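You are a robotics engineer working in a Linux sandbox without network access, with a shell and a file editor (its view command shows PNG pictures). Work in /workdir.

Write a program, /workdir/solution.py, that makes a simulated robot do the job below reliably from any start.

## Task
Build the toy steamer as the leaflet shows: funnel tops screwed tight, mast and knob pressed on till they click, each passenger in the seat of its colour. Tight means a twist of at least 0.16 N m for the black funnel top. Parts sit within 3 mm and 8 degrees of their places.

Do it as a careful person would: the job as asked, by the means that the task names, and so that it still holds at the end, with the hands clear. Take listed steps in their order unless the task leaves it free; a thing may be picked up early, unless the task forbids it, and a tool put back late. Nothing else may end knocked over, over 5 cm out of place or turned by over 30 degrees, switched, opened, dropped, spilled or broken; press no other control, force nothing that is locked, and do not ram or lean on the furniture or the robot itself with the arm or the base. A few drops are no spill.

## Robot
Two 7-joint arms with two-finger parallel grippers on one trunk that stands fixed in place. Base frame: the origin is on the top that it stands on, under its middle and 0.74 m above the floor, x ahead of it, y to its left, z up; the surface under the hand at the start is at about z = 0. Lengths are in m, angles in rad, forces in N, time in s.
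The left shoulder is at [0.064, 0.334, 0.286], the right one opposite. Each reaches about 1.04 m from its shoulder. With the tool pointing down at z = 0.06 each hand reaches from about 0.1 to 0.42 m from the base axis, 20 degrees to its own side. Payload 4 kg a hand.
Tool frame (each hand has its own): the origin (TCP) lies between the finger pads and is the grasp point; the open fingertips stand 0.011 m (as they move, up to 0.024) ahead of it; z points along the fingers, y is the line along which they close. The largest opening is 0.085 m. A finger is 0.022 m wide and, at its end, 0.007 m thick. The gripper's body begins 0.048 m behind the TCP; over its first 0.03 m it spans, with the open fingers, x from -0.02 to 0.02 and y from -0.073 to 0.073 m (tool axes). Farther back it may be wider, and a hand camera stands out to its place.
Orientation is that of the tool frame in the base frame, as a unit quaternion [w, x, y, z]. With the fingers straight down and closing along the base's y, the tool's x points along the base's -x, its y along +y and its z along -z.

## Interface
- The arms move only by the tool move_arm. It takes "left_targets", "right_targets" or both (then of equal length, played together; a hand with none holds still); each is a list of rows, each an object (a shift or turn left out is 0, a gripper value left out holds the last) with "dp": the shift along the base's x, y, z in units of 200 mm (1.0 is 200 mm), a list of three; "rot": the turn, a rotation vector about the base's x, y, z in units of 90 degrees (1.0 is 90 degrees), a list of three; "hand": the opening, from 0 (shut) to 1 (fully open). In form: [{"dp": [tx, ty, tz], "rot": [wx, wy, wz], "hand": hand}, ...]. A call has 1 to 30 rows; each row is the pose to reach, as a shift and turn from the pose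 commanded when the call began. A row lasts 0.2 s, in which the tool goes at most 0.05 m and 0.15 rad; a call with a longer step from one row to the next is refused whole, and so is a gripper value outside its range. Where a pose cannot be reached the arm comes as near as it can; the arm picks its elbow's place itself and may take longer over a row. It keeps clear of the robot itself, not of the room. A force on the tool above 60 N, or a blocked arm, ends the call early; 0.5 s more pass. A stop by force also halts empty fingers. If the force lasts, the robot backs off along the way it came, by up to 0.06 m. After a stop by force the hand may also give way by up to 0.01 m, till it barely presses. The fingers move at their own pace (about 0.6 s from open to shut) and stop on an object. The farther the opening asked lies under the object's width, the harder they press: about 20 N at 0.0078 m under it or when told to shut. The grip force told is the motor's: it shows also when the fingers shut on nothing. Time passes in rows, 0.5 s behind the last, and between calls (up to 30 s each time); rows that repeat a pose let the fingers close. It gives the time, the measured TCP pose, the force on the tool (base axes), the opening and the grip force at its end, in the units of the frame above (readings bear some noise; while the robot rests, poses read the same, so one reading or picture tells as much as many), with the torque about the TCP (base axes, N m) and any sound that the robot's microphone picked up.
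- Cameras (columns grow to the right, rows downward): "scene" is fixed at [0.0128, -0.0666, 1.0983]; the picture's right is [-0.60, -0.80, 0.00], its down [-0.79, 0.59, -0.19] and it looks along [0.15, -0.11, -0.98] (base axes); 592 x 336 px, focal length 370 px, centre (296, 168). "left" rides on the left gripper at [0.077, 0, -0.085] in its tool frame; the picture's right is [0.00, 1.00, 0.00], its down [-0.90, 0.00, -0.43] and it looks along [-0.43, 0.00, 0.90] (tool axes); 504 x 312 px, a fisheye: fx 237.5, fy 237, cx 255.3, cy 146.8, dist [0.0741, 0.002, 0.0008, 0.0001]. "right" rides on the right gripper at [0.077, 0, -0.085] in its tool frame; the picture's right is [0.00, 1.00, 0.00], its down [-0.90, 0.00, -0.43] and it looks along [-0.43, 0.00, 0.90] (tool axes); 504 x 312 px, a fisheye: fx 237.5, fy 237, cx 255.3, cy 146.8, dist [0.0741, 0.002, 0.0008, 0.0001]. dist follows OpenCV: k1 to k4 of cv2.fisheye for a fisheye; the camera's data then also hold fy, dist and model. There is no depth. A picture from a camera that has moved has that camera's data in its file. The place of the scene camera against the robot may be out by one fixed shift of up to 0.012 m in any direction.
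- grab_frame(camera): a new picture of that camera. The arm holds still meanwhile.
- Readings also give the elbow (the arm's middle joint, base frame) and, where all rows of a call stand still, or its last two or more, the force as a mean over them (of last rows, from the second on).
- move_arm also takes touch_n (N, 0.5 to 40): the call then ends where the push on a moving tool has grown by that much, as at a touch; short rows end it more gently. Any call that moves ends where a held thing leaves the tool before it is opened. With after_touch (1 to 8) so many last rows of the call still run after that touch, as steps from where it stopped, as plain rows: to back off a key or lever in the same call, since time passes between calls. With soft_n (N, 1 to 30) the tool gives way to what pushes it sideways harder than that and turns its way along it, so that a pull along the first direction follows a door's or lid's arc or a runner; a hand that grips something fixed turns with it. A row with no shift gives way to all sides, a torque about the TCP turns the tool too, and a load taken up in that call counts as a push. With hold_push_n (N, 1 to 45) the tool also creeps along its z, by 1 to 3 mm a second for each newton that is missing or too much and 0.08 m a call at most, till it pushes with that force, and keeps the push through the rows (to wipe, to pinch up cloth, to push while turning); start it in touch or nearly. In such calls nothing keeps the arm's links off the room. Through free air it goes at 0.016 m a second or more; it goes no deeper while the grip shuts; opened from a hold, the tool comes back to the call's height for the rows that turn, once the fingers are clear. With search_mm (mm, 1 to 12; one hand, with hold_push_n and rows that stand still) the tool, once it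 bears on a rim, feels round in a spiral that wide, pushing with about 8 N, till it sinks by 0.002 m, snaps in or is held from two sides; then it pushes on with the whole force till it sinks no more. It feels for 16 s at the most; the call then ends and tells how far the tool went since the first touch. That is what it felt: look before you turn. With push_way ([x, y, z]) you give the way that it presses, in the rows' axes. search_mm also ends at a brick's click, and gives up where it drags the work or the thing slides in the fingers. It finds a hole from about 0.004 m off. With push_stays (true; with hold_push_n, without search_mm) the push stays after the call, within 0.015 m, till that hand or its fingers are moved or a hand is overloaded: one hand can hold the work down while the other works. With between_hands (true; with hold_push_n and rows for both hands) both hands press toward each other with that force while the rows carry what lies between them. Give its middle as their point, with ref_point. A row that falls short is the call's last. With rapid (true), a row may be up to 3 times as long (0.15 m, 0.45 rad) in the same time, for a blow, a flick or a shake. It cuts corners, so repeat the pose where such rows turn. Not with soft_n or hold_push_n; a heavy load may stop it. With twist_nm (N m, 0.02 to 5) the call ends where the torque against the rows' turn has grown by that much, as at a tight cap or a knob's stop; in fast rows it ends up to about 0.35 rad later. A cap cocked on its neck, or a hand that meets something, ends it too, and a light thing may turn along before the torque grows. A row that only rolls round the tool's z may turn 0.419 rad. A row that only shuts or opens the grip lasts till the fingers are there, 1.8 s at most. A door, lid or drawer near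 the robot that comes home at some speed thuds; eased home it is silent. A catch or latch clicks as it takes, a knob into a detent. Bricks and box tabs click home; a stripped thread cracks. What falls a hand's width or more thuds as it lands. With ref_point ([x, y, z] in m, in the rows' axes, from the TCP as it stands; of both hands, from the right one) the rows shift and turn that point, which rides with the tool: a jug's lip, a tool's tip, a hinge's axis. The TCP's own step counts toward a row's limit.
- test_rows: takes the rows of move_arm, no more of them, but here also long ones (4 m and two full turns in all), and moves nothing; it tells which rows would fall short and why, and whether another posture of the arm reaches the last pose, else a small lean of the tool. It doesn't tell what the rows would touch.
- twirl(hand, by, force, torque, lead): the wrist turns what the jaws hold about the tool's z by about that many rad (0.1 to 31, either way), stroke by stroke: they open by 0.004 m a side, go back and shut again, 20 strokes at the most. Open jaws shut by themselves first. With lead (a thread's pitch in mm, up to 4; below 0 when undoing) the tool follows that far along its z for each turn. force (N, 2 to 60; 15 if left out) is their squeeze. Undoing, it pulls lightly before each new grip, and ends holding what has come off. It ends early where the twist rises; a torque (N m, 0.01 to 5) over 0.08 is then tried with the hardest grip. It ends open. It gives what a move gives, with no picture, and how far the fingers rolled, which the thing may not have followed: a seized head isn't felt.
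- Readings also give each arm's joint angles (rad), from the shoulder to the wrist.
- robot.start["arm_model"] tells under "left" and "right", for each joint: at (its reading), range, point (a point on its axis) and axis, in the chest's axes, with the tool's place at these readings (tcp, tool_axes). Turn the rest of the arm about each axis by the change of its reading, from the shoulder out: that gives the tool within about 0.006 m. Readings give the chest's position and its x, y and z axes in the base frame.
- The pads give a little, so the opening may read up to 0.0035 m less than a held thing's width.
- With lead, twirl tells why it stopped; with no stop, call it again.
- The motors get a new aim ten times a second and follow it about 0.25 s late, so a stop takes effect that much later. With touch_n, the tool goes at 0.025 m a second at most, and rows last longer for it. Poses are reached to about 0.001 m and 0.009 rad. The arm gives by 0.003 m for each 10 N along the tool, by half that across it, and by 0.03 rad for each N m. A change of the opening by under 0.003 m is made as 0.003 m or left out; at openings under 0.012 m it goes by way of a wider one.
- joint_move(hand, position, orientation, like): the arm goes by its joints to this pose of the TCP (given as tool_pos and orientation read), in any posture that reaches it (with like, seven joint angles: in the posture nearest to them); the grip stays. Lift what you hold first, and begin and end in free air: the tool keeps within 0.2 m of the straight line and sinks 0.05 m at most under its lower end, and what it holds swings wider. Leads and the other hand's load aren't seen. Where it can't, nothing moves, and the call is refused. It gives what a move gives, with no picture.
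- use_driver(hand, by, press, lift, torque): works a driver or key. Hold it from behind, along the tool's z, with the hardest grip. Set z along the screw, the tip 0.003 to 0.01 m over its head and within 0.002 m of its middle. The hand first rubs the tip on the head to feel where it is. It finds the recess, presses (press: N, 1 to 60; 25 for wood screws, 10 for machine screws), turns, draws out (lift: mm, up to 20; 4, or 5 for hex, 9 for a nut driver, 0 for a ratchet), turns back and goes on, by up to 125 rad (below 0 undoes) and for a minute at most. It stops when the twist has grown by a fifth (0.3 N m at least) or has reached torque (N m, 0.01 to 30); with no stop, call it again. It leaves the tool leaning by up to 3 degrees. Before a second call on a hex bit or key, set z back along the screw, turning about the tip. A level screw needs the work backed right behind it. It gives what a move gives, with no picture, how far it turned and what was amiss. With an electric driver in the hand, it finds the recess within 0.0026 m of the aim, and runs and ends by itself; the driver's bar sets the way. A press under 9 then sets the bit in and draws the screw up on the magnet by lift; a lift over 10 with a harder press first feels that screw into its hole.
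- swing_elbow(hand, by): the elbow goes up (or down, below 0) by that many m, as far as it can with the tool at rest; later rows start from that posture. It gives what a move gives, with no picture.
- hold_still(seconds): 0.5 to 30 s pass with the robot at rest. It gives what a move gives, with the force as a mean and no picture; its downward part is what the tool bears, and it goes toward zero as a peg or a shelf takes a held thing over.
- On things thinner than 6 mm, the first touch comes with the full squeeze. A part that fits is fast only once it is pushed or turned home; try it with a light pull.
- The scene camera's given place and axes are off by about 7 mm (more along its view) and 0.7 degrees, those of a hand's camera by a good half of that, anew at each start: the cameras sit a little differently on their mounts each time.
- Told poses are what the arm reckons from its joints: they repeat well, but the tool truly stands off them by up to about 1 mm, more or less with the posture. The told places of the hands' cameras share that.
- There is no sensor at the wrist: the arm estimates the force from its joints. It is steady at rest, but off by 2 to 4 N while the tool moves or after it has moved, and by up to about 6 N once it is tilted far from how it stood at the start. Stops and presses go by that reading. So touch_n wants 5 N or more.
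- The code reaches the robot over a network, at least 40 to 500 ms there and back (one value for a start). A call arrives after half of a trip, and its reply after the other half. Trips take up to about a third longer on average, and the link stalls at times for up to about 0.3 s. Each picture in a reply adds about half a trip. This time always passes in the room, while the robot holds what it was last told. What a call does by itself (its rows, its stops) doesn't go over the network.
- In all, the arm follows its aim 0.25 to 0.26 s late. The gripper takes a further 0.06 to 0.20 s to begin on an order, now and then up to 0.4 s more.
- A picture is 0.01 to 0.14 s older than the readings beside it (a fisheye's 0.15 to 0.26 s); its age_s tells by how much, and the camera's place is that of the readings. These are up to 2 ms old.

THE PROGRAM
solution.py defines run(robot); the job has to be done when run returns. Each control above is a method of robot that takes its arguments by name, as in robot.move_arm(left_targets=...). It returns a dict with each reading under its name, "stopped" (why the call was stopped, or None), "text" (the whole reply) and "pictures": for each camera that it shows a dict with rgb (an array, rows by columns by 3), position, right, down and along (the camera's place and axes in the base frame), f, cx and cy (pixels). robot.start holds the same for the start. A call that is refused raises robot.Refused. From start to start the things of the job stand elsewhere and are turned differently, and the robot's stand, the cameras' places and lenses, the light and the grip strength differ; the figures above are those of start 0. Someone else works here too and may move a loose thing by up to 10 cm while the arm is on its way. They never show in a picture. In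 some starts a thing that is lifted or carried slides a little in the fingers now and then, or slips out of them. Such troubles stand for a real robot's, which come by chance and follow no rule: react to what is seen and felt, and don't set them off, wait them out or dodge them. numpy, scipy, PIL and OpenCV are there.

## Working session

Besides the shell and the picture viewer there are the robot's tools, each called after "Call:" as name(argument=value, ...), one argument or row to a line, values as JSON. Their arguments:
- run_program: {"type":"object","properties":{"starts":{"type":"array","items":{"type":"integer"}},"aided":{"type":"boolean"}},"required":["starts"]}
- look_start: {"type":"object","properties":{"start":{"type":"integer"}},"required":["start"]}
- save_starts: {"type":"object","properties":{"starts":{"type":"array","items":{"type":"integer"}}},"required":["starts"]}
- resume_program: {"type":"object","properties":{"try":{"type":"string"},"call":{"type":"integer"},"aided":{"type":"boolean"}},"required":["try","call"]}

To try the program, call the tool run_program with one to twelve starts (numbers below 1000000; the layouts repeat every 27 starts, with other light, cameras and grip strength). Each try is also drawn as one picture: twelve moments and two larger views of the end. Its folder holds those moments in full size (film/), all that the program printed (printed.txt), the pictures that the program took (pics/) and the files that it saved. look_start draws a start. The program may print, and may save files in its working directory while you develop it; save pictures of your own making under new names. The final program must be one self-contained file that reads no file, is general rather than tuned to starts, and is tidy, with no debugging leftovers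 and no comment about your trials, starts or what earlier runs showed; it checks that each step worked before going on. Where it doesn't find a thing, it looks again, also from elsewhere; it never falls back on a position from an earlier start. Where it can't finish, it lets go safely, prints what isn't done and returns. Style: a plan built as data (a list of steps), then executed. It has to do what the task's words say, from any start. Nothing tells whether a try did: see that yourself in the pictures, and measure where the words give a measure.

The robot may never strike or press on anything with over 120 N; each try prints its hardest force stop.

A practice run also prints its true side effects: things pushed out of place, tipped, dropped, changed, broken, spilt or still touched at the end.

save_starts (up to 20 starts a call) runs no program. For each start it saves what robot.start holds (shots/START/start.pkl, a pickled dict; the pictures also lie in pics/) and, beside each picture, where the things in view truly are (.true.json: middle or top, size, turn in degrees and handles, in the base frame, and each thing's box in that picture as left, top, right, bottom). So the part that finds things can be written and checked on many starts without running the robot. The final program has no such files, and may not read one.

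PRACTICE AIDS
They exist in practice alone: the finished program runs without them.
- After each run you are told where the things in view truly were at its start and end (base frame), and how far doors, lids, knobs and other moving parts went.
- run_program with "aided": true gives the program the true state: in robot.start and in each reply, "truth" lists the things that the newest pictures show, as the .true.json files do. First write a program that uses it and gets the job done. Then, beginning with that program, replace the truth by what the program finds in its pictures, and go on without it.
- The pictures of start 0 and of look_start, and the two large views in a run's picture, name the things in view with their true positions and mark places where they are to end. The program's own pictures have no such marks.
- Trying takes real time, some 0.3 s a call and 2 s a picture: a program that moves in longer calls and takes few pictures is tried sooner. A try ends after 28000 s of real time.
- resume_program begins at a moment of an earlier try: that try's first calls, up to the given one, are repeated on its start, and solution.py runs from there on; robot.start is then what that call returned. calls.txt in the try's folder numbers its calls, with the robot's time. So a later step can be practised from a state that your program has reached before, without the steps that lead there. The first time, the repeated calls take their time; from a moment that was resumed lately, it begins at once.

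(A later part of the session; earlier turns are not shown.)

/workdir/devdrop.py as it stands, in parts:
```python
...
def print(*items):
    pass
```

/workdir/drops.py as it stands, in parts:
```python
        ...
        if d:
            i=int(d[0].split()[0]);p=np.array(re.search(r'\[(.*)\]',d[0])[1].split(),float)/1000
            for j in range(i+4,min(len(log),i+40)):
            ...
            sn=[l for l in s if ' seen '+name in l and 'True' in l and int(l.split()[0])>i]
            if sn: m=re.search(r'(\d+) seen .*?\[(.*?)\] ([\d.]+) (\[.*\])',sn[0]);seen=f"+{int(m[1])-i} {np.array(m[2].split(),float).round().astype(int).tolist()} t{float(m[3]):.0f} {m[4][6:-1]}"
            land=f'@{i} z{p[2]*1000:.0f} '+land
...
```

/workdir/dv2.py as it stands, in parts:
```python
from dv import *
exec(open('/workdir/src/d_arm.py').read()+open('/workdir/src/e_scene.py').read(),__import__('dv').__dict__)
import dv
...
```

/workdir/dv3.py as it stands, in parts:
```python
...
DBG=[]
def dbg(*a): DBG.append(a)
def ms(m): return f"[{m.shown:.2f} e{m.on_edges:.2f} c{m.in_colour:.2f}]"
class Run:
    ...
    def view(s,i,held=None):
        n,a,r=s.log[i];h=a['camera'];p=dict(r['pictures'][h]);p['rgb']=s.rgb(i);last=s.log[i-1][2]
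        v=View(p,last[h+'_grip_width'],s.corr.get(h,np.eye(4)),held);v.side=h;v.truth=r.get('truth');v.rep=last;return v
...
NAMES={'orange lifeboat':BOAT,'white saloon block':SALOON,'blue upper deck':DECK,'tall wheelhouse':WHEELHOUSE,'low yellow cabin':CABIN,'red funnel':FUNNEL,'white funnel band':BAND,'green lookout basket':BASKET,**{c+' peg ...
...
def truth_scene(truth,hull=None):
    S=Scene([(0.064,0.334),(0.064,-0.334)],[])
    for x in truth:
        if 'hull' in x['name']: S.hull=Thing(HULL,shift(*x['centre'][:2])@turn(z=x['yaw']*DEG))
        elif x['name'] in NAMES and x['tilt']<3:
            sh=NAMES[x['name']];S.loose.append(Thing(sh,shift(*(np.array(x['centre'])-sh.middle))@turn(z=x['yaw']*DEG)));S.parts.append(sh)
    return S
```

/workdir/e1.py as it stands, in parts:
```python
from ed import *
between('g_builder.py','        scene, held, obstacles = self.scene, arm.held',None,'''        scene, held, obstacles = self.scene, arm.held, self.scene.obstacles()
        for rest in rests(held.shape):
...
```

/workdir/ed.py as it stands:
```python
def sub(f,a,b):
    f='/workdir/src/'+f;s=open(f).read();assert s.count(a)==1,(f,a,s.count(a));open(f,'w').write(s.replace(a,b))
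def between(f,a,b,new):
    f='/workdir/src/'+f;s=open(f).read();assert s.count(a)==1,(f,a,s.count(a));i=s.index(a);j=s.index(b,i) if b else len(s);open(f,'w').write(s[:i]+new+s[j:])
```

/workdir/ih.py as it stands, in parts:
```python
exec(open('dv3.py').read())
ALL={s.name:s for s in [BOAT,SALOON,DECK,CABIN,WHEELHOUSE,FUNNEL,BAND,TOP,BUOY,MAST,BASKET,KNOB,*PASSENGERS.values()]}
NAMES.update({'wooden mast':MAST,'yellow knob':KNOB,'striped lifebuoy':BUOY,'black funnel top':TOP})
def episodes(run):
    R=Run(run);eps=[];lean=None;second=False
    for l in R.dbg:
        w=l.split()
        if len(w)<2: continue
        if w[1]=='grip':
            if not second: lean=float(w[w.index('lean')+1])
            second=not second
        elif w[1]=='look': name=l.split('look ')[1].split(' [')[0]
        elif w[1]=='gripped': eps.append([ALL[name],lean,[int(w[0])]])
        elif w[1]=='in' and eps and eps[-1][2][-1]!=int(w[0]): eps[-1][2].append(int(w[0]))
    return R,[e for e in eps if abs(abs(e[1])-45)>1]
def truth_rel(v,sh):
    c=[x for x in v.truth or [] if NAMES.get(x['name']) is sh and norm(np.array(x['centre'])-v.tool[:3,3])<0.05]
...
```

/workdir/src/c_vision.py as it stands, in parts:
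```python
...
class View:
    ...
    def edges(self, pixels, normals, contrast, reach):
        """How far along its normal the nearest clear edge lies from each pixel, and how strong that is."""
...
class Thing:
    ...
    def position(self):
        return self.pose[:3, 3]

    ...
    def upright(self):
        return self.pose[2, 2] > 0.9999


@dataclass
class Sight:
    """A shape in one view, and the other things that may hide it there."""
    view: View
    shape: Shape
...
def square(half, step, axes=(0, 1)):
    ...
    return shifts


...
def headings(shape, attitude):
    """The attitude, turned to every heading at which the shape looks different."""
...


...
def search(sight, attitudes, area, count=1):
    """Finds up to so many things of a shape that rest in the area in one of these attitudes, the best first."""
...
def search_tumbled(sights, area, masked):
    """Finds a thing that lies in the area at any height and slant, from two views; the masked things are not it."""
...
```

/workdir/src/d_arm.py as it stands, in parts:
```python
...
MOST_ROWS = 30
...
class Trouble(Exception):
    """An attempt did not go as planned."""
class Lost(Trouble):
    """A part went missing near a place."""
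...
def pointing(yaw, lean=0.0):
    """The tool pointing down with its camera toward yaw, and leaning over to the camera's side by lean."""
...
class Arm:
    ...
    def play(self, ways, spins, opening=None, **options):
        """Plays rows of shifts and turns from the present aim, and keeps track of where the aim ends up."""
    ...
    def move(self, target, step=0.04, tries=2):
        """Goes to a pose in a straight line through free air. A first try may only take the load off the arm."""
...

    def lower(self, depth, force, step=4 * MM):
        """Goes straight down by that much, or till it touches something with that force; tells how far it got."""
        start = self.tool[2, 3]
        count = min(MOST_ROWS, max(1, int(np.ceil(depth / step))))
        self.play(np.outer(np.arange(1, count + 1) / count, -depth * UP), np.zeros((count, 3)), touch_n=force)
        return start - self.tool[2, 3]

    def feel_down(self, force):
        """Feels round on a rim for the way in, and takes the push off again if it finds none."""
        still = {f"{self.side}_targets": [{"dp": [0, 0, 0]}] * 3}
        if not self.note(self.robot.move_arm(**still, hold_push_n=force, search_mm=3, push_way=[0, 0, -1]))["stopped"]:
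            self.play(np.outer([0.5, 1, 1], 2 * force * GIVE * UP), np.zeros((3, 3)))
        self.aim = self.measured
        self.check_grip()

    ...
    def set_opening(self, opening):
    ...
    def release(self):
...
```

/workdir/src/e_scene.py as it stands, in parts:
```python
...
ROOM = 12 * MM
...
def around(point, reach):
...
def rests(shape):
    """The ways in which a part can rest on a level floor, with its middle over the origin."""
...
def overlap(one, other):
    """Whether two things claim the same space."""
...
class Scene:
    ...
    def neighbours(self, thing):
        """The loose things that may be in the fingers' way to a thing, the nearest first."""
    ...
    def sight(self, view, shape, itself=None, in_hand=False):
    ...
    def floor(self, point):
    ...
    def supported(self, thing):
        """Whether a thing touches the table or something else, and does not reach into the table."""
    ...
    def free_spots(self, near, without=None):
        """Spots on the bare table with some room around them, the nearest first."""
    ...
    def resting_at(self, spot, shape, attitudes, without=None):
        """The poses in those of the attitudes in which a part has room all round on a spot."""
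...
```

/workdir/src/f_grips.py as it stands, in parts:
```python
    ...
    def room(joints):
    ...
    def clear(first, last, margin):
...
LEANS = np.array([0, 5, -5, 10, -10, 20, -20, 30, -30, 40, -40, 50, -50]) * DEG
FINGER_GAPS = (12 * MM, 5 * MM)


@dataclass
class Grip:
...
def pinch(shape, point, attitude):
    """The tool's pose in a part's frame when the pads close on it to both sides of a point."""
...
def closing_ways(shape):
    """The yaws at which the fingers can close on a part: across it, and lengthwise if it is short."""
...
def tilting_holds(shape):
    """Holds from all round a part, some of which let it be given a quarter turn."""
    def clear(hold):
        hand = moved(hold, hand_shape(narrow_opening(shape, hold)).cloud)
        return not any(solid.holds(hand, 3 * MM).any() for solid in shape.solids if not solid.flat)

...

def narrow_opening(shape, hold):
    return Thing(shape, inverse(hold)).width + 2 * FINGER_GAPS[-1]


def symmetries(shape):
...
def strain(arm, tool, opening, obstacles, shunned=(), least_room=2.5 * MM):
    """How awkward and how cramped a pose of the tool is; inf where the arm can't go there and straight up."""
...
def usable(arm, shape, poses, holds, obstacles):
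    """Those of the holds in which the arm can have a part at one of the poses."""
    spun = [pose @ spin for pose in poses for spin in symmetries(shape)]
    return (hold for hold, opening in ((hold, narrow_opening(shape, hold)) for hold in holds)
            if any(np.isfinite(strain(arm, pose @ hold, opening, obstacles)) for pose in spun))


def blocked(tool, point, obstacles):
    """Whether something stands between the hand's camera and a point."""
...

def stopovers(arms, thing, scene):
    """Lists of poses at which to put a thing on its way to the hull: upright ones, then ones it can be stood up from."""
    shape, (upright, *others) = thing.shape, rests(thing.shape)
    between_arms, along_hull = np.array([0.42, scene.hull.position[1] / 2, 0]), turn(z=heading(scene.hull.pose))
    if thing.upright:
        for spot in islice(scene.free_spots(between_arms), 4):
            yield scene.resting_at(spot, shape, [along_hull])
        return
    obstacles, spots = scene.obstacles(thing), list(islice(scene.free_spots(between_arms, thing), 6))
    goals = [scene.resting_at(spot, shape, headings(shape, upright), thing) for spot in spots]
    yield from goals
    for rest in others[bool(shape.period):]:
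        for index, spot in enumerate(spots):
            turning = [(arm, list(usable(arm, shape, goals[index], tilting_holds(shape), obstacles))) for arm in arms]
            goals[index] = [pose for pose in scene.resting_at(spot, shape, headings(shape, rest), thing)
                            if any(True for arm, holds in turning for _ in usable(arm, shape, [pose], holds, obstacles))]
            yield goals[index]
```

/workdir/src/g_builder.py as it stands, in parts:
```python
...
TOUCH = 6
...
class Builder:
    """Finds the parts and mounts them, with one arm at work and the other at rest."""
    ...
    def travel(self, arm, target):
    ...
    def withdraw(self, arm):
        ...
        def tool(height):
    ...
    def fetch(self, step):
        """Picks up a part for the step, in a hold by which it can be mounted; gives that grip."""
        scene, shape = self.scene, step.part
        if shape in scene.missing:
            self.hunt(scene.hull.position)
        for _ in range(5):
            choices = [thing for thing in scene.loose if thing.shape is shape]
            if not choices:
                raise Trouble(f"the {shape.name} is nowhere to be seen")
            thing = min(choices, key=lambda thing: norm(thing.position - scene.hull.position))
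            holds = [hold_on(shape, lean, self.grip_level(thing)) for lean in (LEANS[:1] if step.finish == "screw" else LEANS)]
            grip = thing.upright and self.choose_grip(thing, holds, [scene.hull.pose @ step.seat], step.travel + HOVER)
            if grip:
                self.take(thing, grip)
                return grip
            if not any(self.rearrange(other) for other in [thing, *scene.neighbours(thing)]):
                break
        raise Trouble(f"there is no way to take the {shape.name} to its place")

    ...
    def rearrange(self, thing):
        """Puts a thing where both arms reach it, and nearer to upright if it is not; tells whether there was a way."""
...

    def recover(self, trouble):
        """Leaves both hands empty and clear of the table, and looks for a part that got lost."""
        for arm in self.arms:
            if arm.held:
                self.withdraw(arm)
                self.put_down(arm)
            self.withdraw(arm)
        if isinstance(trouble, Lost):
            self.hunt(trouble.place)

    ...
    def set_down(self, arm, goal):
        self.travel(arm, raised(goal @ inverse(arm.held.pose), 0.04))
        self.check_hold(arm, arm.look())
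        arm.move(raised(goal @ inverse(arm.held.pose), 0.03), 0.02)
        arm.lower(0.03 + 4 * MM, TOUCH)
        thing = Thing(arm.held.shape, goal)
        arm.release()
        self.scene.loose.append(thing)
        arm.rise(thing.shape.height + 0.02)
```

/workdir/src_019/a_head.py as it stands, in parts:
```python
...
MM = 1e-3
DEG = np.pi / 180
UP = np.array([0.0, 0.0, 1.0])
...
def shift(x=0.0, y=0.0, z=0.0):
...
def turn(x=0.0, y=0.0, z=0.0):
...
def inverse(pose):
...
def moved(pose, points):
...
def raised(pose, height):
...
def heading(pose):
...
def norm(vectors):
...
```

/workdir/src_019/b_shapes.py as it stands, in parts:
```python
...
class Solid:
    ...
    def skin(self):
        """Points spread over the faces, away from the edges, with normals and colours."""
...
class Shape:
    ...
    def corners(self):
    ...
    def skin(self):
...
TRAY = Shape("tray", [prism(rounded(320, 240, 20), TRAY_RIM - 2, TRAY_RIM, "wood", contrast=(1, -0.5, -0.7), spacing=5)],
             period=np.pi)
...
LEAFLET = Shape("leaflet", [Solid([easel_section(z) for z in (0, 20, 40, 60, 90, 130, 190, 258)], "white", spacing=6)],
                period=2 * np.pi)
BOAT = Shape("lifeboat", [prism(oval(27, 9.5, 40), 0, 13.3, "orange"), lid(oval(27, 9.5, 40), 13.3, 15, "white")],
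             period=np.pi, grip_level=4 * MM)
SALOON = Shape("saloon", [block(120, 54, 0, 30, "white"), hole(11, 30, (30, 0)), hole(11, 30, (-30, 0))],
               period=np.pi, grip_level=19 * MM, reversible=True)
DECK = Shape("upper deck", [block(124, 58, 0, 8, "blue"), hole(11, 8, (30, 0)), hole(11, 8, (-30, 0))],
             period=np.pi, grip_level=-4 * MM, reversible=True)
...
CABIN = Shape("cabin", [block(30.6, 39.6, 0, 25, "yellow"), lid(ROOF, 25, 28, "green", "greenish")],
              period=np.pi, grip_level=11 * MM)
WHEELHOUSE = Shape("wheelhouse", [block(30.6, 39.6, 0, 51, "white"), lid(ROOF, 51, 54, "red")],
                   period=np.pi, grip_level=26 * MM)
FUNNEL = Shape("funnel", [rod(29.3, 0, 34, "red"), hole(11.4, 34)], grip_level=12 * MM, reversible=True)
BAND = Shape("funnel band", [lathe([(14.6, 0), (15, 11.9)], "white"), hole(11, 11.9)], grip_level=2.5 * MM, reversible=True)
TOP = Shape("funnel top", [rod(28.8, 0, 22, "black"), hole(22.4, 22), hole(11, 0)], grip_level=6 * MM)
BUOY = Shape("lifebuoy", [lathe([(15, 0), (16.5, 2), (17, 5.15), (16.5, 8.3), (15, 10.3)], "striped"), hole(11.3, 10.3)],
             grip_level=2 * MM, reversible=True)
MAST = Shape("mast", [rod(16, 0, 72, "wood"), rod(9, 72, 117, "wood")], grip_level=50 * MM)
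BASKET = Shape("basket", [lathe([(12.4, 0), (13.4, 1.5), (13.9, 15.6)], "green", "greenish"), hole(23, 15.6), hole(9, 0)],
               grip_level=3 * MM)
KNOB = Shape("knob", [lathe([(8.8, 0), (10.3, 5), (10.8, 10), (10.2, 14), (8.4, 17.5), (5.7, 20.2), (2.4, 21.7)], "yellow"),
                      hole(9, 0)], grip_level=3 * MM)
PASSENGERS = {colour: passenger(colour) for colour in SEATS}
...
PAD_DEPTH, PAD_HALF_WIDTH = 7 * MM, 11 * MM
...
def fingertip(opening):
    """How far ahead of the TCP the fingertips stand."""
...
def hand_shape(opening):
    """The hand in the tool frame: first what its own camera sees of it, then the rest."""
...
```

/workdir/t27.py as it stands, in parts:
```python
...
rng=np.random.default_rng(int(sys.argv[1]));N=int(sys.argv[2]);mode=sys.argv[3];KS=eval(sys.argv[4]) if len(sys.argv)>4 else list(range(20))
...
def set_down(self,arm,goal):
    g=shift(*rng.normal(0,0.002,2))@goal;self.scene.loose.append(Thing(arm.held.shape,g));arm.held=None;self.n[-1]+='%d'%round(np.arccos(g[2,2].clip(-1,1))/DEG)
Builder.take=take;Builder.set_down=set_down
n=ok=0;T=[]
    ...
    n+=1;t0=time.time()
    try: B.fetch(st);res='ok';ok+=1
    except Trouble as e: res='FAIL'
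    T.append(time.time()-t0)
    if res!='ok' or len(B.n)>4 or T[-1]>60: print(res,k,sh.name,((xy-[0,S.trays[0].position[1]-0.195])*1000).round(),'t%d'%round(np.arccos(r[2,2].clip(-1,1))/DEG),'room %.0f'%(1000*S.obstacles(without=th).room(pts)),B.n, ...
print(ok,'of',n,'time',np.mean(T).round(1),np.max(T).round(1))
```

```bash
cd /workdir && python - <<'E'
from ed import *
between('f_grips.py','    def clear(hold):','def narrow_opening(','''    surface = np.vstack([shape.cloud] + [solid.edges[0] for solid in shape.solids])

    def sound(hold):
        opening, points = narrow_opening(shape, hold), moved(inverse(hold), surface)
        inside = np.minimum(PAD_HALF_WIDTH - np.abs(points[:, 0]), fingertip(opening - 2 * FINGER_GAPS[-1]) - points[:, 2])
        firm, loose = (np.abs(points[inside > margin, 1]).max(initial=0) for margin in (4 * MM, -2 * MM))
        hand = moved(hold, hand_shape(opening).cloud)
        return firm > loose - 0.05 * MM and not any(solid.holds(hand, 3 * MM).any() for solid in shape.solids if not solid.flat)

    ways = [turn(z=yaw) for yaw in closing_ways(shape)] + [turn(x=np.pi / 2)] * int(shape.height < 60 * MM)
    holds = [pinch(shape, shape.middle + moved(way, (aside * MM, 0, up * MM)), way @ pointing(0, lean * DEG))
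             for way, lean, aside, up in product(ways, np.arange(-180, 180, 15), (0, 5, -5), (0, 5, -5))]
    return list(filter(sound, holds))


''')
sub('f_grips.py','''    """Those of the holds in which the arm can have a part at one of the poses."""
    spun = [pose @ spin for pose in poses for spin in symmetries(shape)]
    return (hold for hold, opening in ((hold, narrow_opening(shape, hold)) for hold in holds)
            if any(np.isfinite(strain(arm, pose @ hold, opening, obstacles)) for pose in spun))
''','''    """Those of the holds in which the arm can have a part at one of the poses."""
    spun = [pose @ spin for pose in poses for spin in symmetries(shape)]
    for hold in holds:
        opening = narrow_opening(shape, hold)
        if any(np.isfinite(strain(arm, pose @ hold, opening, obstacles)) for pose in spun):
            yield hold
''')
between('f_grips.py','def stopovers(',None,'''def stopovers(arms, thing, scene):
    """Lists of poses at which to let a thing go on its way to the hull: upright ones, then ones it can be stood up from."""
    shape, (upright, *others) = thing.shape, rests(thing.shape)
    between_arms, along_hull = np.array([0.42, scene.hull.position[1] / 2, 0]), turn(z=heading(scene.hull.pose))
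    if thing.upright:
        for spot in islice(scene.free_spots(between_arms), 4):
            yield scene.resting_at(spot, shape, [along_hull])
        return
    obstacles, spots = scene.obstacles(thing), list(islice(scene.free_spots(between_arms, thing), 6))
    goals = [[raised(pose, LET_FALL) for pose in scene.resting_at(spot, shape, headings(shape, upright), thing)] for spot in spots]
    yield from goals
    for rest in others[bool(shape.period):]:
        for index, spot in enumerate(spots):
            turning = [(arm, list(usable(arm, shape, goals[index], tilting_holds(shape), obstacles))) for arm in arms]
            goals[index] = [raised(pose, LET_FALL) for pose in scene.resting_at(spot, shape, headings(shape, rest), thing)
                            if any(list(usable(arm, shape, [raised(pose, -MM)], holds, obstacles)) for arm, holds in turning)]
            yield goals[index]


def best_push(arms, thing, scene, shunned):
    """An arm, its pose and a way for a push with shut fingers that gets a thing into the open or off its edge; or None."""
    before, after, pushes = scene.obstacles(), scene.obstacles(without=thing), []
    points = moved(thing.pose, thing.shape.cloud)
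    low, high = points[:, 2].min(), points[:, 2].max()
    levels = [high - 7 * MM] if thing.on_edge else [low + 2 * MM, min(low + 11 * MM, high - 3 * MM)]
    for angle in np.arange(0, 360, 15) * DEG:
        way, aside, _ = turn(z=angle)[:3, :3].T
        ahead = (points - thing.middle)[np.abs((points - thing.middle) @ aside) < PAD_HALF_WIDTH] @ way
        if min(after.room(points + share * PUSH_LENGTH * way + 3 * MM * UP) for share in (0.25, 0.5, 0.75, 1)) < 0:
            continue
        rooms = [after.room(points + PUSH_LENGTH * way + 3 * MM * UP + off) for off in square(0.015, 0.015)]
        drawback = 20 * (1 - np.mean(rooms) / ROOM) + thing.on_edge * np.ptp(points @ way) / MM
        for arm, level, yaw, lean in product(arms, levels, np.arange(4) * 90 * DEG, LEANS[[0, 5, 6]]):
            start = (shift(*(thing.middle + (ahead.min() - PUSH_RUN_UP) * way)[:2], level + PAD_HALF_WIDTH * abs(np.sin(lean)))
                     @ pointing(angle + yaw, lean) @ shift(z=-fingertip(0)))
            cost = drawback + (level - low) / 0.01 + strain(arm, start, 0, before, shunned)
            if np.isfinite(cost):
                cost += max(strain(arm, shift(*length * way) @ start, 0, after) for length in (0.02, 0.04, PUSH_RUN_UP + PUSH_LENGTH))
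                pushes += [(cost, arm, start, way)] * int(np.isfinite(cost))
    return min(pushes, key=lambda push: push[0])[1:] if pushes else None


''')
sub('f_grips.py','''FINGER_GAPS = (12 * MM, 5 * MM)
''','''FINGER_GAPS = (12 * MM, 5 * MM)
LET_FALL = 3 * MM
PUSH_RUN_UP, PUSH_LENGTH = 17 * MM, 40 * MM
''')
sub('c_vision.py','''        return self.pose[2, 2] > 0.9999
''','''        return self.pose[2, 2] > 0.9999

    @property
    def on_edge(self):
        """Whether it is a flat thing that stands on its edge, and will be upright once it falls over."""
        return self.shape.reversible and self.shape.height < self.shape.radius and abs(self.pose[2, 2]) < 0.3
''')
between('d_arm.py','    def lower(','    def feel_down(','''    def probe(self, way, length, force, step=4 * MM):
        """Goes that far along a way, or till it touches something with that force; tells how far it got."""
        start = self.tool[:3, 3]
        count = min(MOST_ROWS, max(1, int(np.ceil(length / step))))
        self.play(np.outer(np.arange(1, count + 1) / count, length * way), np.zeros((count, 3)), touch_n=force)
        return (self.tool[:3, 3] - start) @ way

    def lower(self, depth, force, step=4 * MM):
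        return self.probe(-UP, depth, force, step)

''')
sub('g_builder.py','''            if not any(self.rearrange(other) for other in [thing, *scene.neighbours(thing)]):
                break
''','''            if thing.on_edge:
                self.shove(thing)
            if not any(self.rearrange(other) for other in [thing, *scene.neighbours(thing)]):
                self.shove(thing)
                break
''')
sub('g_builder.py','''    def recover(self''','''    def shove(self, thing):
        """Pushes a thing with shut fingers, if there is a way; it has to be found anew after that."""
        push = best_push(self.arms, thing, self.scene, self.shunned)
        if push:
            arm, start, way = push
            dbg("shove", thing.shape.name, arm.side, start[:3, 3] * 1000, way)  #DBG
            self.shunned.append(start)
            self.withdraw(arm)
            arm.set_opening(0)
            self.travel(arm, raised(start, 0.06))
            if arm.lower(0.06, TOUCH + 2) < 0.056:
                raise Trouble(f"the fingers met something on their way to the {thing.shape.name}")
            self.scene.loose.remove(thing)
            arm.probe(way, PUSH_RUN_UP + PUSH_LENGTH, TOUCH + 2)
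            arm.move(shift(*-5 * MM * way) @ arm.tool)
            raise Lost(f"the {thing.shape.name} could not be taken as it lay and has been pushed", arm.tool[:3, 3])

    def recover(self''')
sub('g_builder.py','''        thing = Thing(arm.held.shape, goal)
        arm.release()
''','''        thing = Thing(arm.held.shape, raised(goal, -moved(goal, arm.held.shape.corners)[:, 2].min()))
        arm.release()
''')
E
python - <<'E'
s=open('/workdir/t27.py').read()
s=s.replace("g=shift(*rng.normal(0,0.002,2))@goal;","g=shift(*rng.normal(0,0.002,2),-moved(goal,arm.held.shape.corners)[:,2].min())@goal;")
s=s.replace("Builder.take=take;","""def shove(self,th):
    p=best_push(self.arms,th,self.scene,self.shunned)
    if p:
        self.n.append('push');m=th.middle+p[2]*PUSH_LENGTH
        if th.on_edge: th.pose=shift(*m[:2],self.scene.floor(m))@turn(z=heading(th.pose))
        else: th.pose=shift(*p[2]*PUSH_LENGTH)@th.pose
        raise Lost('',m)
Builder.shove=shove;Builder.take=take;""")
s=s.replace("""    try: B.fetch(st);res='ok';ok+=1
    except Trouble as e: res='FAIL'
""","""    res='FAIL'
    for _ in range(4):
        try: B.fetch(st);res='ok';ok+=1;break
        except Lost: pass
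        except Trouble as e: break
""").replace("len(B.n)>4","len(B.n)>4 or 'push' in B.n and not r[2,2]**2<0.1")
open('/workdir/t27.py','w').write(s)
E
python - <<'E'
exec(open('/workdir/off.py').read())
t0=time.time();print({s.name:len(tilting_holds(s)) for s in (BOAT,SALOON,DECK,CABIN,WHEELHOUSE,FUNNEL,BAND,TOP,BUOY,MAST,BASKET,KNOB,PASSENGERS['blue'])},time.time()-t0)
E
timeout 540 python t27.py 3 45 any > o1.txt & timeout 540 python t27.py 2 45 any > o2.txt; wait; cat o1.txt o2.txt
```

```text
{'lifeboat': 610, 'saloon': 204, 'upper deck': 228, 'cabin': 530, 'wheelhouse': 618, 'funnel': 414, 'funnel band': 332, 'funnel top': 414, 'lifebuoy': 384, 'mast': 158, 'basket': 316, 'knob': 376, 'blue passenger': 398} 9.737806797027588
FAIL 14 basket [ 392. -162.] t180 room 8 ['push', 'push', 'push', 'push'] 12
FAIL 14 basket [ 321. -347.] t180 room 11 ['push', 'push', 'push', 'push'] 6
ok 17 purple passenger [ 233. -493.] t180 room 12 ['r90', 'l90', 'l0', 'l'] 148
ok 19 green passenger [ 325. -501.] t180 room 12 ['r90', 'l0', 'l'] 62
ok 18 yellow passenger [ 235. -329.] t180 room 12 ['r90', 'l0', 'l'] 72
FAIL 1 lifeboat [276. 205.] t180 room 12 ['l0', 'l0', 'l0', 'l90', 'l0'] 66
ok 16 blue passenger [ 339. -480.] t180 room 12 ['r90', 'r0', 'l'] 61
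ok 17 purple passenger [ 362. -303.] t180 room 2 ['r180', 'l90', 'r0', 'l'] 150
```

```bash
cd /workdir && python - <<'E'
from ed import *
sub('f_grips.py','for margin in (4 * MM, -2 * MM))','for margin in (5 * MM, -1 * MM))')
sub('f_grips.py','firm > loose - 0.05 * MM','firm > loose - 0.25 * MM')
E
timeout 560 python t27.py 5 24 any [0,1,14,15] > o1.txt & timeout 560 python t27.py 6 45 any [2,3,4,5,6,7,8,9,10,11,12,13] > o2.txt; wait; cat o1.txt o2.txt
```

```text
FAIL 15 knob [ 224. -115.] t90 room 9 ['push', 'push', 'push', 'push'] 79
FAIL 15 knob [ 273. -395.] t90 room 4 ['r0', 'push', 'push', 'push', 'push'] 98
FAIL 15 knob [ 234. -301.] t90 room 12 ['push', 'push', 'push', 'push'] 83
FAIL 15 knob [ 218. -329.] t90 room 12 ['push', 'push', 'push', 'push'] 59
FAIL 15 knob [ 396. -227.] t90 room 12 ['push', 'push', 'push', 'push'] 88
ok 4 cabin [351.  41.] t90 room 12 ['push', 'r90', 'l0', 'l'] 60
ok 11 funnel top [ 472. -343.] t90 room 12 ['r90', 'l0', 'l'] 71
45 of 45 time 10.8 71.0
```

```bash
cd /workdir && python - <<'E'
from ed import *
sub('f_grips.py','''    holds = [pinch(shape, shape.middle + moved(way, (aside * MM, 0, up * MM)), way @ pointing(0, lean * DEG))
             for way, lean, aside, up in product(ways, np.arange(-180, 180, 15), (0, 5, -5), (0, 5, -5))]
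''','''    offsets = np.array([0, 1, -1]) * min(5 * MM, shape.height / 7 if shape is KNOB else 1)
    holds = [pinch(shape, shape.middle + moved(way, (aside, 0, up)), way @ pointing(0, lean * DEG))
             for way, lean, aside, up in product(ways, np.arange(-180, 180, 15), offsets, offsets)]
''')
sub('f_grips.py','min(5 * MM, shape.height / 7 if shape is KNOB else 1)','min(5 * MM, max(2 * shape.radius, shape.height) / 7)')
E
timeout 400 python t27.py 5 8 any [15] > o1.txt & timeout 400 python t27.py 6 16 any [14,8,12,0] > o2.txt; wait; cat o1.txt o2.txt
```

```text
8 of 8 time 15.6 41.4
FAIL 14 basket [ 394. -457.] t180 room 12 ['push', 'r0', 'push', 'push', 'push'] 166
ok 0 lifeboat [265. 102.] t180 room 6 ['l0', 'push', 'l0', 'push', 'push', 'l90', 'l90', 'r0', 'r'] 72
```

```bash
cd /workdir && cat > t28.py <<'E'
exec(open('off.py').read())
for sh in (BASKET,BOAT,TOP,KNOB,CABIN):
  for r in rests(sh):
    res={}
    for h in tilting_holds(sh):
        for s in symmetries(sh):
            t=r@s@h
            if t[2,2]<-0.4 and abs(t[2,1])<0.05:
                z=(hand_shape(narrow_opening(sh,h)).corners@t[2,:3]).min()+t[2,3];k=round(np.arcsin(-t[2,0])/DEG);res[k]=max(res.get(k,-99),z*1000)
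    print(sh.name,round(np.arccos(r[2,2])/DEG),{k:round(v,1) for k,v in sorted(res.items())})
E
python t28.py | sed 's/np.float64//g'
```

```text
basket 0 {-60: (-0.7), -45: (-0.2), -30: (1.1), -15: (3.2), 0: (5.8), 15: (3.2), 30: (1.1), 45: (-0.2), 60: (-29.5)}
basket 90 {-60: (6.7), -45: (7.1), -30: (8.4), -15: (10.4), 0: (13.0), 15: (10.4), 30: (8.4), 45: (7.1), 60: (-21.4)}
basket 180 {-60: (-4.7), -45: (-4.2), -30: (-2.8), -15: (3.2), 0: (5.8), 15: (3.2), 30: (-2.8), 45: (-4.2), 60: (-33.5)}
lifeboat 0 {-60: (0.7), -45: (1.5), -30: (3.0), -15: (5.2), 0: (7.9), 15: (5.2), 30: (3.0), 45: (1.5), 60: (-28.5)}
lifeboat 90 {-60: (19.3), -45: (19.7), -30: (21.0), -15: (23.0), 0: (25.6), 15: (23.0), 30: (21.0), 45: (19.7), 60: (-8.9)}
lifeboat 90 {-60: (2.7), -45: (3.5), -30: (3.3), -15: (5.3), 0: (7.9), 15: (5.3), 30: (3.3), 45: (3.5), 60: (-26.4)}
lifeboat 180 {-60: (0.7), -45: (1.5), -30: (3.0), -15: (5.2), 0: (7.9), 15: (5.2), 30: (3.0), 45: (1.5), 60: (-28.5)}
funnel top 0 {-60: (2.6), -45: (3.2), -30: (4.5), -15: (6.6), 0: (9.2), 15: (6.6), 30: (4.5), 45: (3.2), 60: (-26.2)}
funnel top 90 {-60: (7.6), -45: (8.0), -30: (9.3), -15: (11.3), 0: (14.0), 15: (11.3), 30: (9.3), 45: (8.0), 60: (-20.9)}
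funnel top 180 {-60: (2.6), -45: (3.2), -30: (4.5), -15: (6.6), 0: (9.2), 15: (6.6), 30: (4.5), 45: (3.2), 60: (-26.2)}
knob 0 {-60: (1.3), -45: (1.8), -30: (3.1), -15: (2.0), 0: (4.6), 15: (2.0), 30: (3.1), 45: (1.8), 60: (-27.1)}
knob 90 {-60: (2.5), -45: (3.0), -30: (4.3), -15: (6.3), 0: (9.0), 15: (6.3), 30: (4.3), 45: (3.0), 60: (-25.9)}
knob 180 {-60: (1.3), -45: (1.8), -30: (3.1), -15: (5.1), 0: (7.7), 15: (5.1), 30: (3.1), 45: (1.8), 60: (-27.1)}
cabin 0 {-60: (6.8), -45: (7.4), -30: (8.9), -15: (11.0), 0: (13.6), 15: (11.0), 30: (8.9), 45: (7.4), 60: (-22.6)}
cabin 90 {-60: (9.8), -45: (10.4), -30: (11.9), -15: (14.0), 0: (16.6), 15: (14.0), 30: (11.9), 45: (10.4), 60: (-19.3)}
cabin 90 {-60: (13.2), -45: (13.8), -30: (15.2), -15: (17.3), 0: (19.9), 15: (17.3), 30: (15.2), 45: (13.8), 60: (-15.7)}
cabin 180 {-60: (6.8), -45: (7.4), -30: (8.9), -15: (11.0), 0: (13.6), 15: (11.0), 30: (8.9), 45: (7.4), 60: (-22.6)}
```

```bash
cd /workdir && python - <<'E'
from ed import *
between('f_grips.py','    surface = np.vstack([shape.cloud]','    ways = [turn(z=yaw) for yaw in closing_ways','''    widest = shape.corners[norm(shape.corners[:, :2]) > shape.radius - (2 * MM if shape.period else 0.7 * MM), 2]
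    waist = np.outer(np.linspace(widest.min() + MM, widest.max() - MM, 20), UP)

    def sound(hold):
        opening, points = narrow_opening(shape, hold), moved(inverse(hold), waist)
        on_pad = np.minimum(PAD_HALF_WIDTH - np.abs(points[:, 0]), fingertip(opening - 2 * FINGER_GAPS[-1]) - points[:, 2])
        hand = moved(hold, hand_shape(opening).cloud)
        return on_pad.max() > 4 * MM and not any(solid.holds(hand, 3 * MM).any() for solid in shape.solids if not solid.flat)

''')
E
python t28.py | sed 's/np.float64//g' | grep -E "basket|knob|lifeboat 180"; timeout 500 python t27.py 7 14 any [14,15] > o1.txt & timeout 500 python t27.py 8 40 any [0,1,2,3,4,5,6,7,8,9,10,11,12,13] > o2.txt; wait; cat o1.txt o2.txt
```

```text
basket 0 {-60: (-0.7), -45: (-0.2), -30: (1.1), -15: (3.2), 0: (5.8), 15: (3.2), 30: (1.1), 45: (-0.2), 60: (-29.5)}
basket 90 {-60: (6.7), -45: (7.0), -30: (7.6), -15: (9.3), 0: (10.2), 15: (9.3), 30: (7.6), 45: (7.0), 60: (-21.4)}
basket 180 {-60: (-0.7), -45: (-0.2), -30: (1.1), -15: (3.2), 0: (5.8), 15: (3.2), 30: (1.1), 45: (-0.2), 60: (-29.5)}
lifeboat 180 {-60: (0.7), -45: (1.5), -30: (3.0), -15: (5.2), 0: (7.9), 15: (5.2), 30: (3.0), 45: (1.5), 60: (-28.5)}
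knob 0 {-60: (1.3), -45: (1.8), -30: (3.1), -15: (5.1), 0: (7.7), 15: (5.1), 30: (3.1), 45: (1.8), 60: (-27.1)}
knob 90 {-60: (2.5), -45: (2.9), -30: (3.7), -15: (5.0), 0: (7.6), 15: (5.0), 30: (3.7), 45: (2.9), 60: (-25.9)}
knob 180 {-60: (1.3), -45: (1.8), -30: (3.1), -15: (5.1), 0: (7.7), 15: (5.1), 30: (3.1), 45: (1.8), 60: (-27.1)}
ok 15 knob [ 209. -359.] t90 room 5 ['r90', 'l90', 'l0', 'l'] 90
14 of 14 time 23.5 90.2
FAIL 0 lifeboat [322. 118.] t180 room 11 ['push', 'l0', 'push', 'l0', 'push', 'push'] 118
39 of 40 time 9.2 117.8
```

```bash
cd /workdir && cat t22.py; grep -A8 "DROP green" runs/018_start0/dbg.txt | cut -c1-110;  grep -A7 -m1 "DROP lifeb" runs/018_start11/dbg.txt | cut -c1-110; grep -A12 "DROP cabin" runs/018_start5/dbg.txt | cut -c1-110
```

```text
exec(open('dv3.py').read())
R=Run('016_start25');ids=[i for i in R.frames if 543<i<=551];print(ids);V=[R.view(i) for i in ids]
for sh in (BUOY,CABIN,WHEELHOUSE):
    S=truth_scene(V[0].truth);S.fixtures.append(Thing(LEAFLET,shift(.569,-.15)))
    t=[t for t in S.loose if t.shape is sh]
    if t: S.loose.remove(t[0])
    else: S.parts.append(sh)
    S.mounted,S.loose=S.loose,[]
    t0=time.time();DBG.clear();S.recognise_tumbled(V,around((.3,-.15),.15));print(sh.name,time.time()-t0,t and t[0].middle*1000,[(d[2],d[3],ms(d[4])) for d in DBG])
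for sh in (KNOB,MAST,PASSENGERS['green'],BAND,DECK,BOAT):
    S=truth_scene(V[0].truth);S.fixtures.append(Thing(LEAFLET,shift(.569,-.15)));S.parts.append(sh);S.mounted,S.loose=S.loose,[]
    t0=time.time();DBG.clear();S.recognise_tumbled(V,around((.3,-.15),.15));print('absent',sh.name,time.time()-t0,[(d[2],d[3],ms(d[4])) for d in DBG])
 543 DROP green passenger share 0.94 lean -18.42 [ 256.33 -239.89   97.94]
 548 hull [-0.02  0.36  0.  ] -0.06 [0.18 e0.89 c0.86]
 548 standing [-0.    0.   -0.74] [0.61 e0.00 c0.00]
 550 cross right 0.22 [ 0.25 -0.24  0.24]
 553 hull [-0.09 -0.53  0.  ] 0.04 [0.54 e0.96 c0.64]
 553 standing [ 0.02 -0.   -4.53] [0.83 e0.43 c0.04]
 553 cross right 0.24 [ 0.25 -0.2   0.24]
 556 hull [0.16 0.14 0.  ] -0.01 [0.72 e0.97 c0.53]
 556 standing [-0.    0.01 -2.26] [0.85 e0.41 c0.03]
  70 DROP lifeboat share 0.57 lean 30.06 [326.13 -37.83  89.26]
  72 TROUBLE the lifeboat slipped out of the fingers
  73 hunt [ 0.33 -0.02  0.  ] ['lifeboat']
  74 cross left 0.22 [ 0.31 -0.02  0.26]
  77 cross left 0.22 [ 0.32 -0.01  0.22]
  80 hunt [0.35 0.25 0.  ] ['lifeboat']
  80 cross left 0.22 [0.34 0.25 0.26]
  83 cross left 0.22 [0.34 0.27 0.22]
 488 DROP cabin share 0.87 lean -12.17 [298.1   50.72  98.57]
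 490 TROUBLE the cabin slipped out of the fingers
 491 hunt [0.3  0.06 0.  ] ['cabin']
 492 cross left 0.22 [0.28 0.06 0.26]
 495 cross left 0.22 [0.29 0.08 0.22]
 498 hunt [0.35 0.   0.  ] ['cabin']
 498 cross left 0.22 [0.34 0.   0.26]
 501 cross left 0.22 [0.34 0.02 0.22]
 504 hunt [0.35 0.25 0.  ] ['cabin']
 504 cross left 0.22 [0.34 0.25 0.26]
 507 cross left 0.22 [0.34 0.27 0.22]
 510 hunt [0.1 0.  0. ] ['cabin']
 510 cross left 0.22 [0.13 0.   0.26]
```

```bash
cd /workdir && cat > hc2.py <<'E'
# hunt cases from drop runs: (run, shape, views, truth entry, scene)
exec(open('ih.py').read())
def cases(run):
    R=Run(run);L=[l for l in R.dbg if l]
    m=re.findall(r'array\(\[(.*?)\]\)',[l for l in L if ' survey ' in l][0]);P=[np.array(x.split(','),float)*MM for x in m]
    for k,l in enumerate(L):
        if ' DROP ' not in l: continue
        sh=ALL[l.split(' DROP ')[1].split(' share')[0]];p=np.array(re.search(r'\[(.*)\]',l)[1].split(),float)*MM
        h=[x for x in L[k:k+30] if ' hunt ' in x]
        if not h or any('=====' in x for x in L[k:L.index(h[0])]): continue
        i=int(h[0].split()[0]);spot=np.array(re.search(r'\[(.*?)\]',h[0])[1].split(),float)
        ids=[j for j in R.frames if j>i][:2];V=[R.view(j) for j in ids];T=list({(x['name'],tuple(np.round(x['centre'],2))):x for v in V for x in v.truth}.values())
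        c=[x for x in T if NAMES.get(x['name']) is sh];t=min(c,key=lambda x:norm((x['centre']-p)[:2])) if c else None
        if t and norm((t['centre']-p)[:2])>0.2: t=None
        S=truth_scene([x for x in T if x is not t]);S.parts.append(sh);S.trays=[Thing(TRAY,shift(*q)) for q in P[:2]];S.fixtures.append(Thing(LEAFLET,shift(*P[2])))
        S.mounted,S.loose=S.loose,[]
        yield R,int(l.split()[0]),sh,V,spot,t,S
E
cat > t29.py <<'E'
exec(open('hc2.py').read())
for run in sys.argv[1:]:
  for R,i,sh,V,spot,t,S in cases(run):
    if t and t['centre'][2]<0.035 or not t: continue
    t0=time.time();sights=[S.sight(v,sh) for v in V];alike=[th for th in S.mounted if set(th.shape.skin[2])&set(sh.skin[2])]
    F=search_tumbled(sights,around(spot,.15),alike+S.fixtures)+search_tumbled(sights[::-1],around(spot,.15),alike+S.fixtures)
    F=sorted(F,key=lambda m:-m.score);out=[]
    for m in F:
        if all(norm(m.thing.middle-o.thing.middle)>0.01 for o in out): out.append(m)
    print(run[4:],i,sh.name,np.round(np.array(t['centre'])*1000),t['tilt'],'%.0fs'%(time.time()-t0),*[f"| d{norm(m.thing.middle-t['centre'])*1000:.0f} t{np.arccos(m.thing.pose[2,2])/DEG:.0f} {ms(m)} {int(S.supported(m.thing))}{int(not any(overlap(m.thing,o) for o in S.things))}" for m in out[:3]],flush=True)
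E
python t29.py 018_start0 018_start11 018_start2 > o1.txt & python t29.py 018_start4 018_start5 018_start6 > o2.txt; wait; cat o1.txt o2.txt
```

```text
start0 543 green passenger [ 282. -250.   49.] 90 15s | d25 t20 [0.73 e0.51 c0.99] 10
start11 70 lifeboat [323. -80.  48.] 180 19s | d62 t5 [0.32 e1.00 c0.73] 11 | d35 t76 [0.74 e0.76 c0.44] 10 | d36 t63 [0.82 e0.74 c0.39] 10
start11 284 cabin [314. -14.  57.] 88 19s | d4 t89 [1.00 e0.78 c0.69] 11
start2 843 green passenger [ 264. -256.   65.] 0 15s | d12 t178 [0.56 e0.96 c0.77] 11
start4 951 funnel band [ 303. -240.  100.] 0 5s | d1 t2 [0.84 e1.00 c1.00] 11
start5 68 lifeboat [314.  41.  48.] 0 15s | d2 t11 [1.00 e0.99 c0.77] 11
start5 168 lifeboat [268. -38.  50.] 90 20s | d6 t168 [0.57 e0.74 c0.63] 11 | d4 t163 [0.98 e0.57 c0.75] 11
start5 488 cabin [298.  45.  59.] 24 17s | d4 t31 [0.90 e0.85 c0.84] 11
start6 269 cabin [308. -55.  69.] 100 18s | d9 t80 [0.68 e0.74 c0.83] 10 | d5 t87 [1.00 e0.62 c0.73] 11
```

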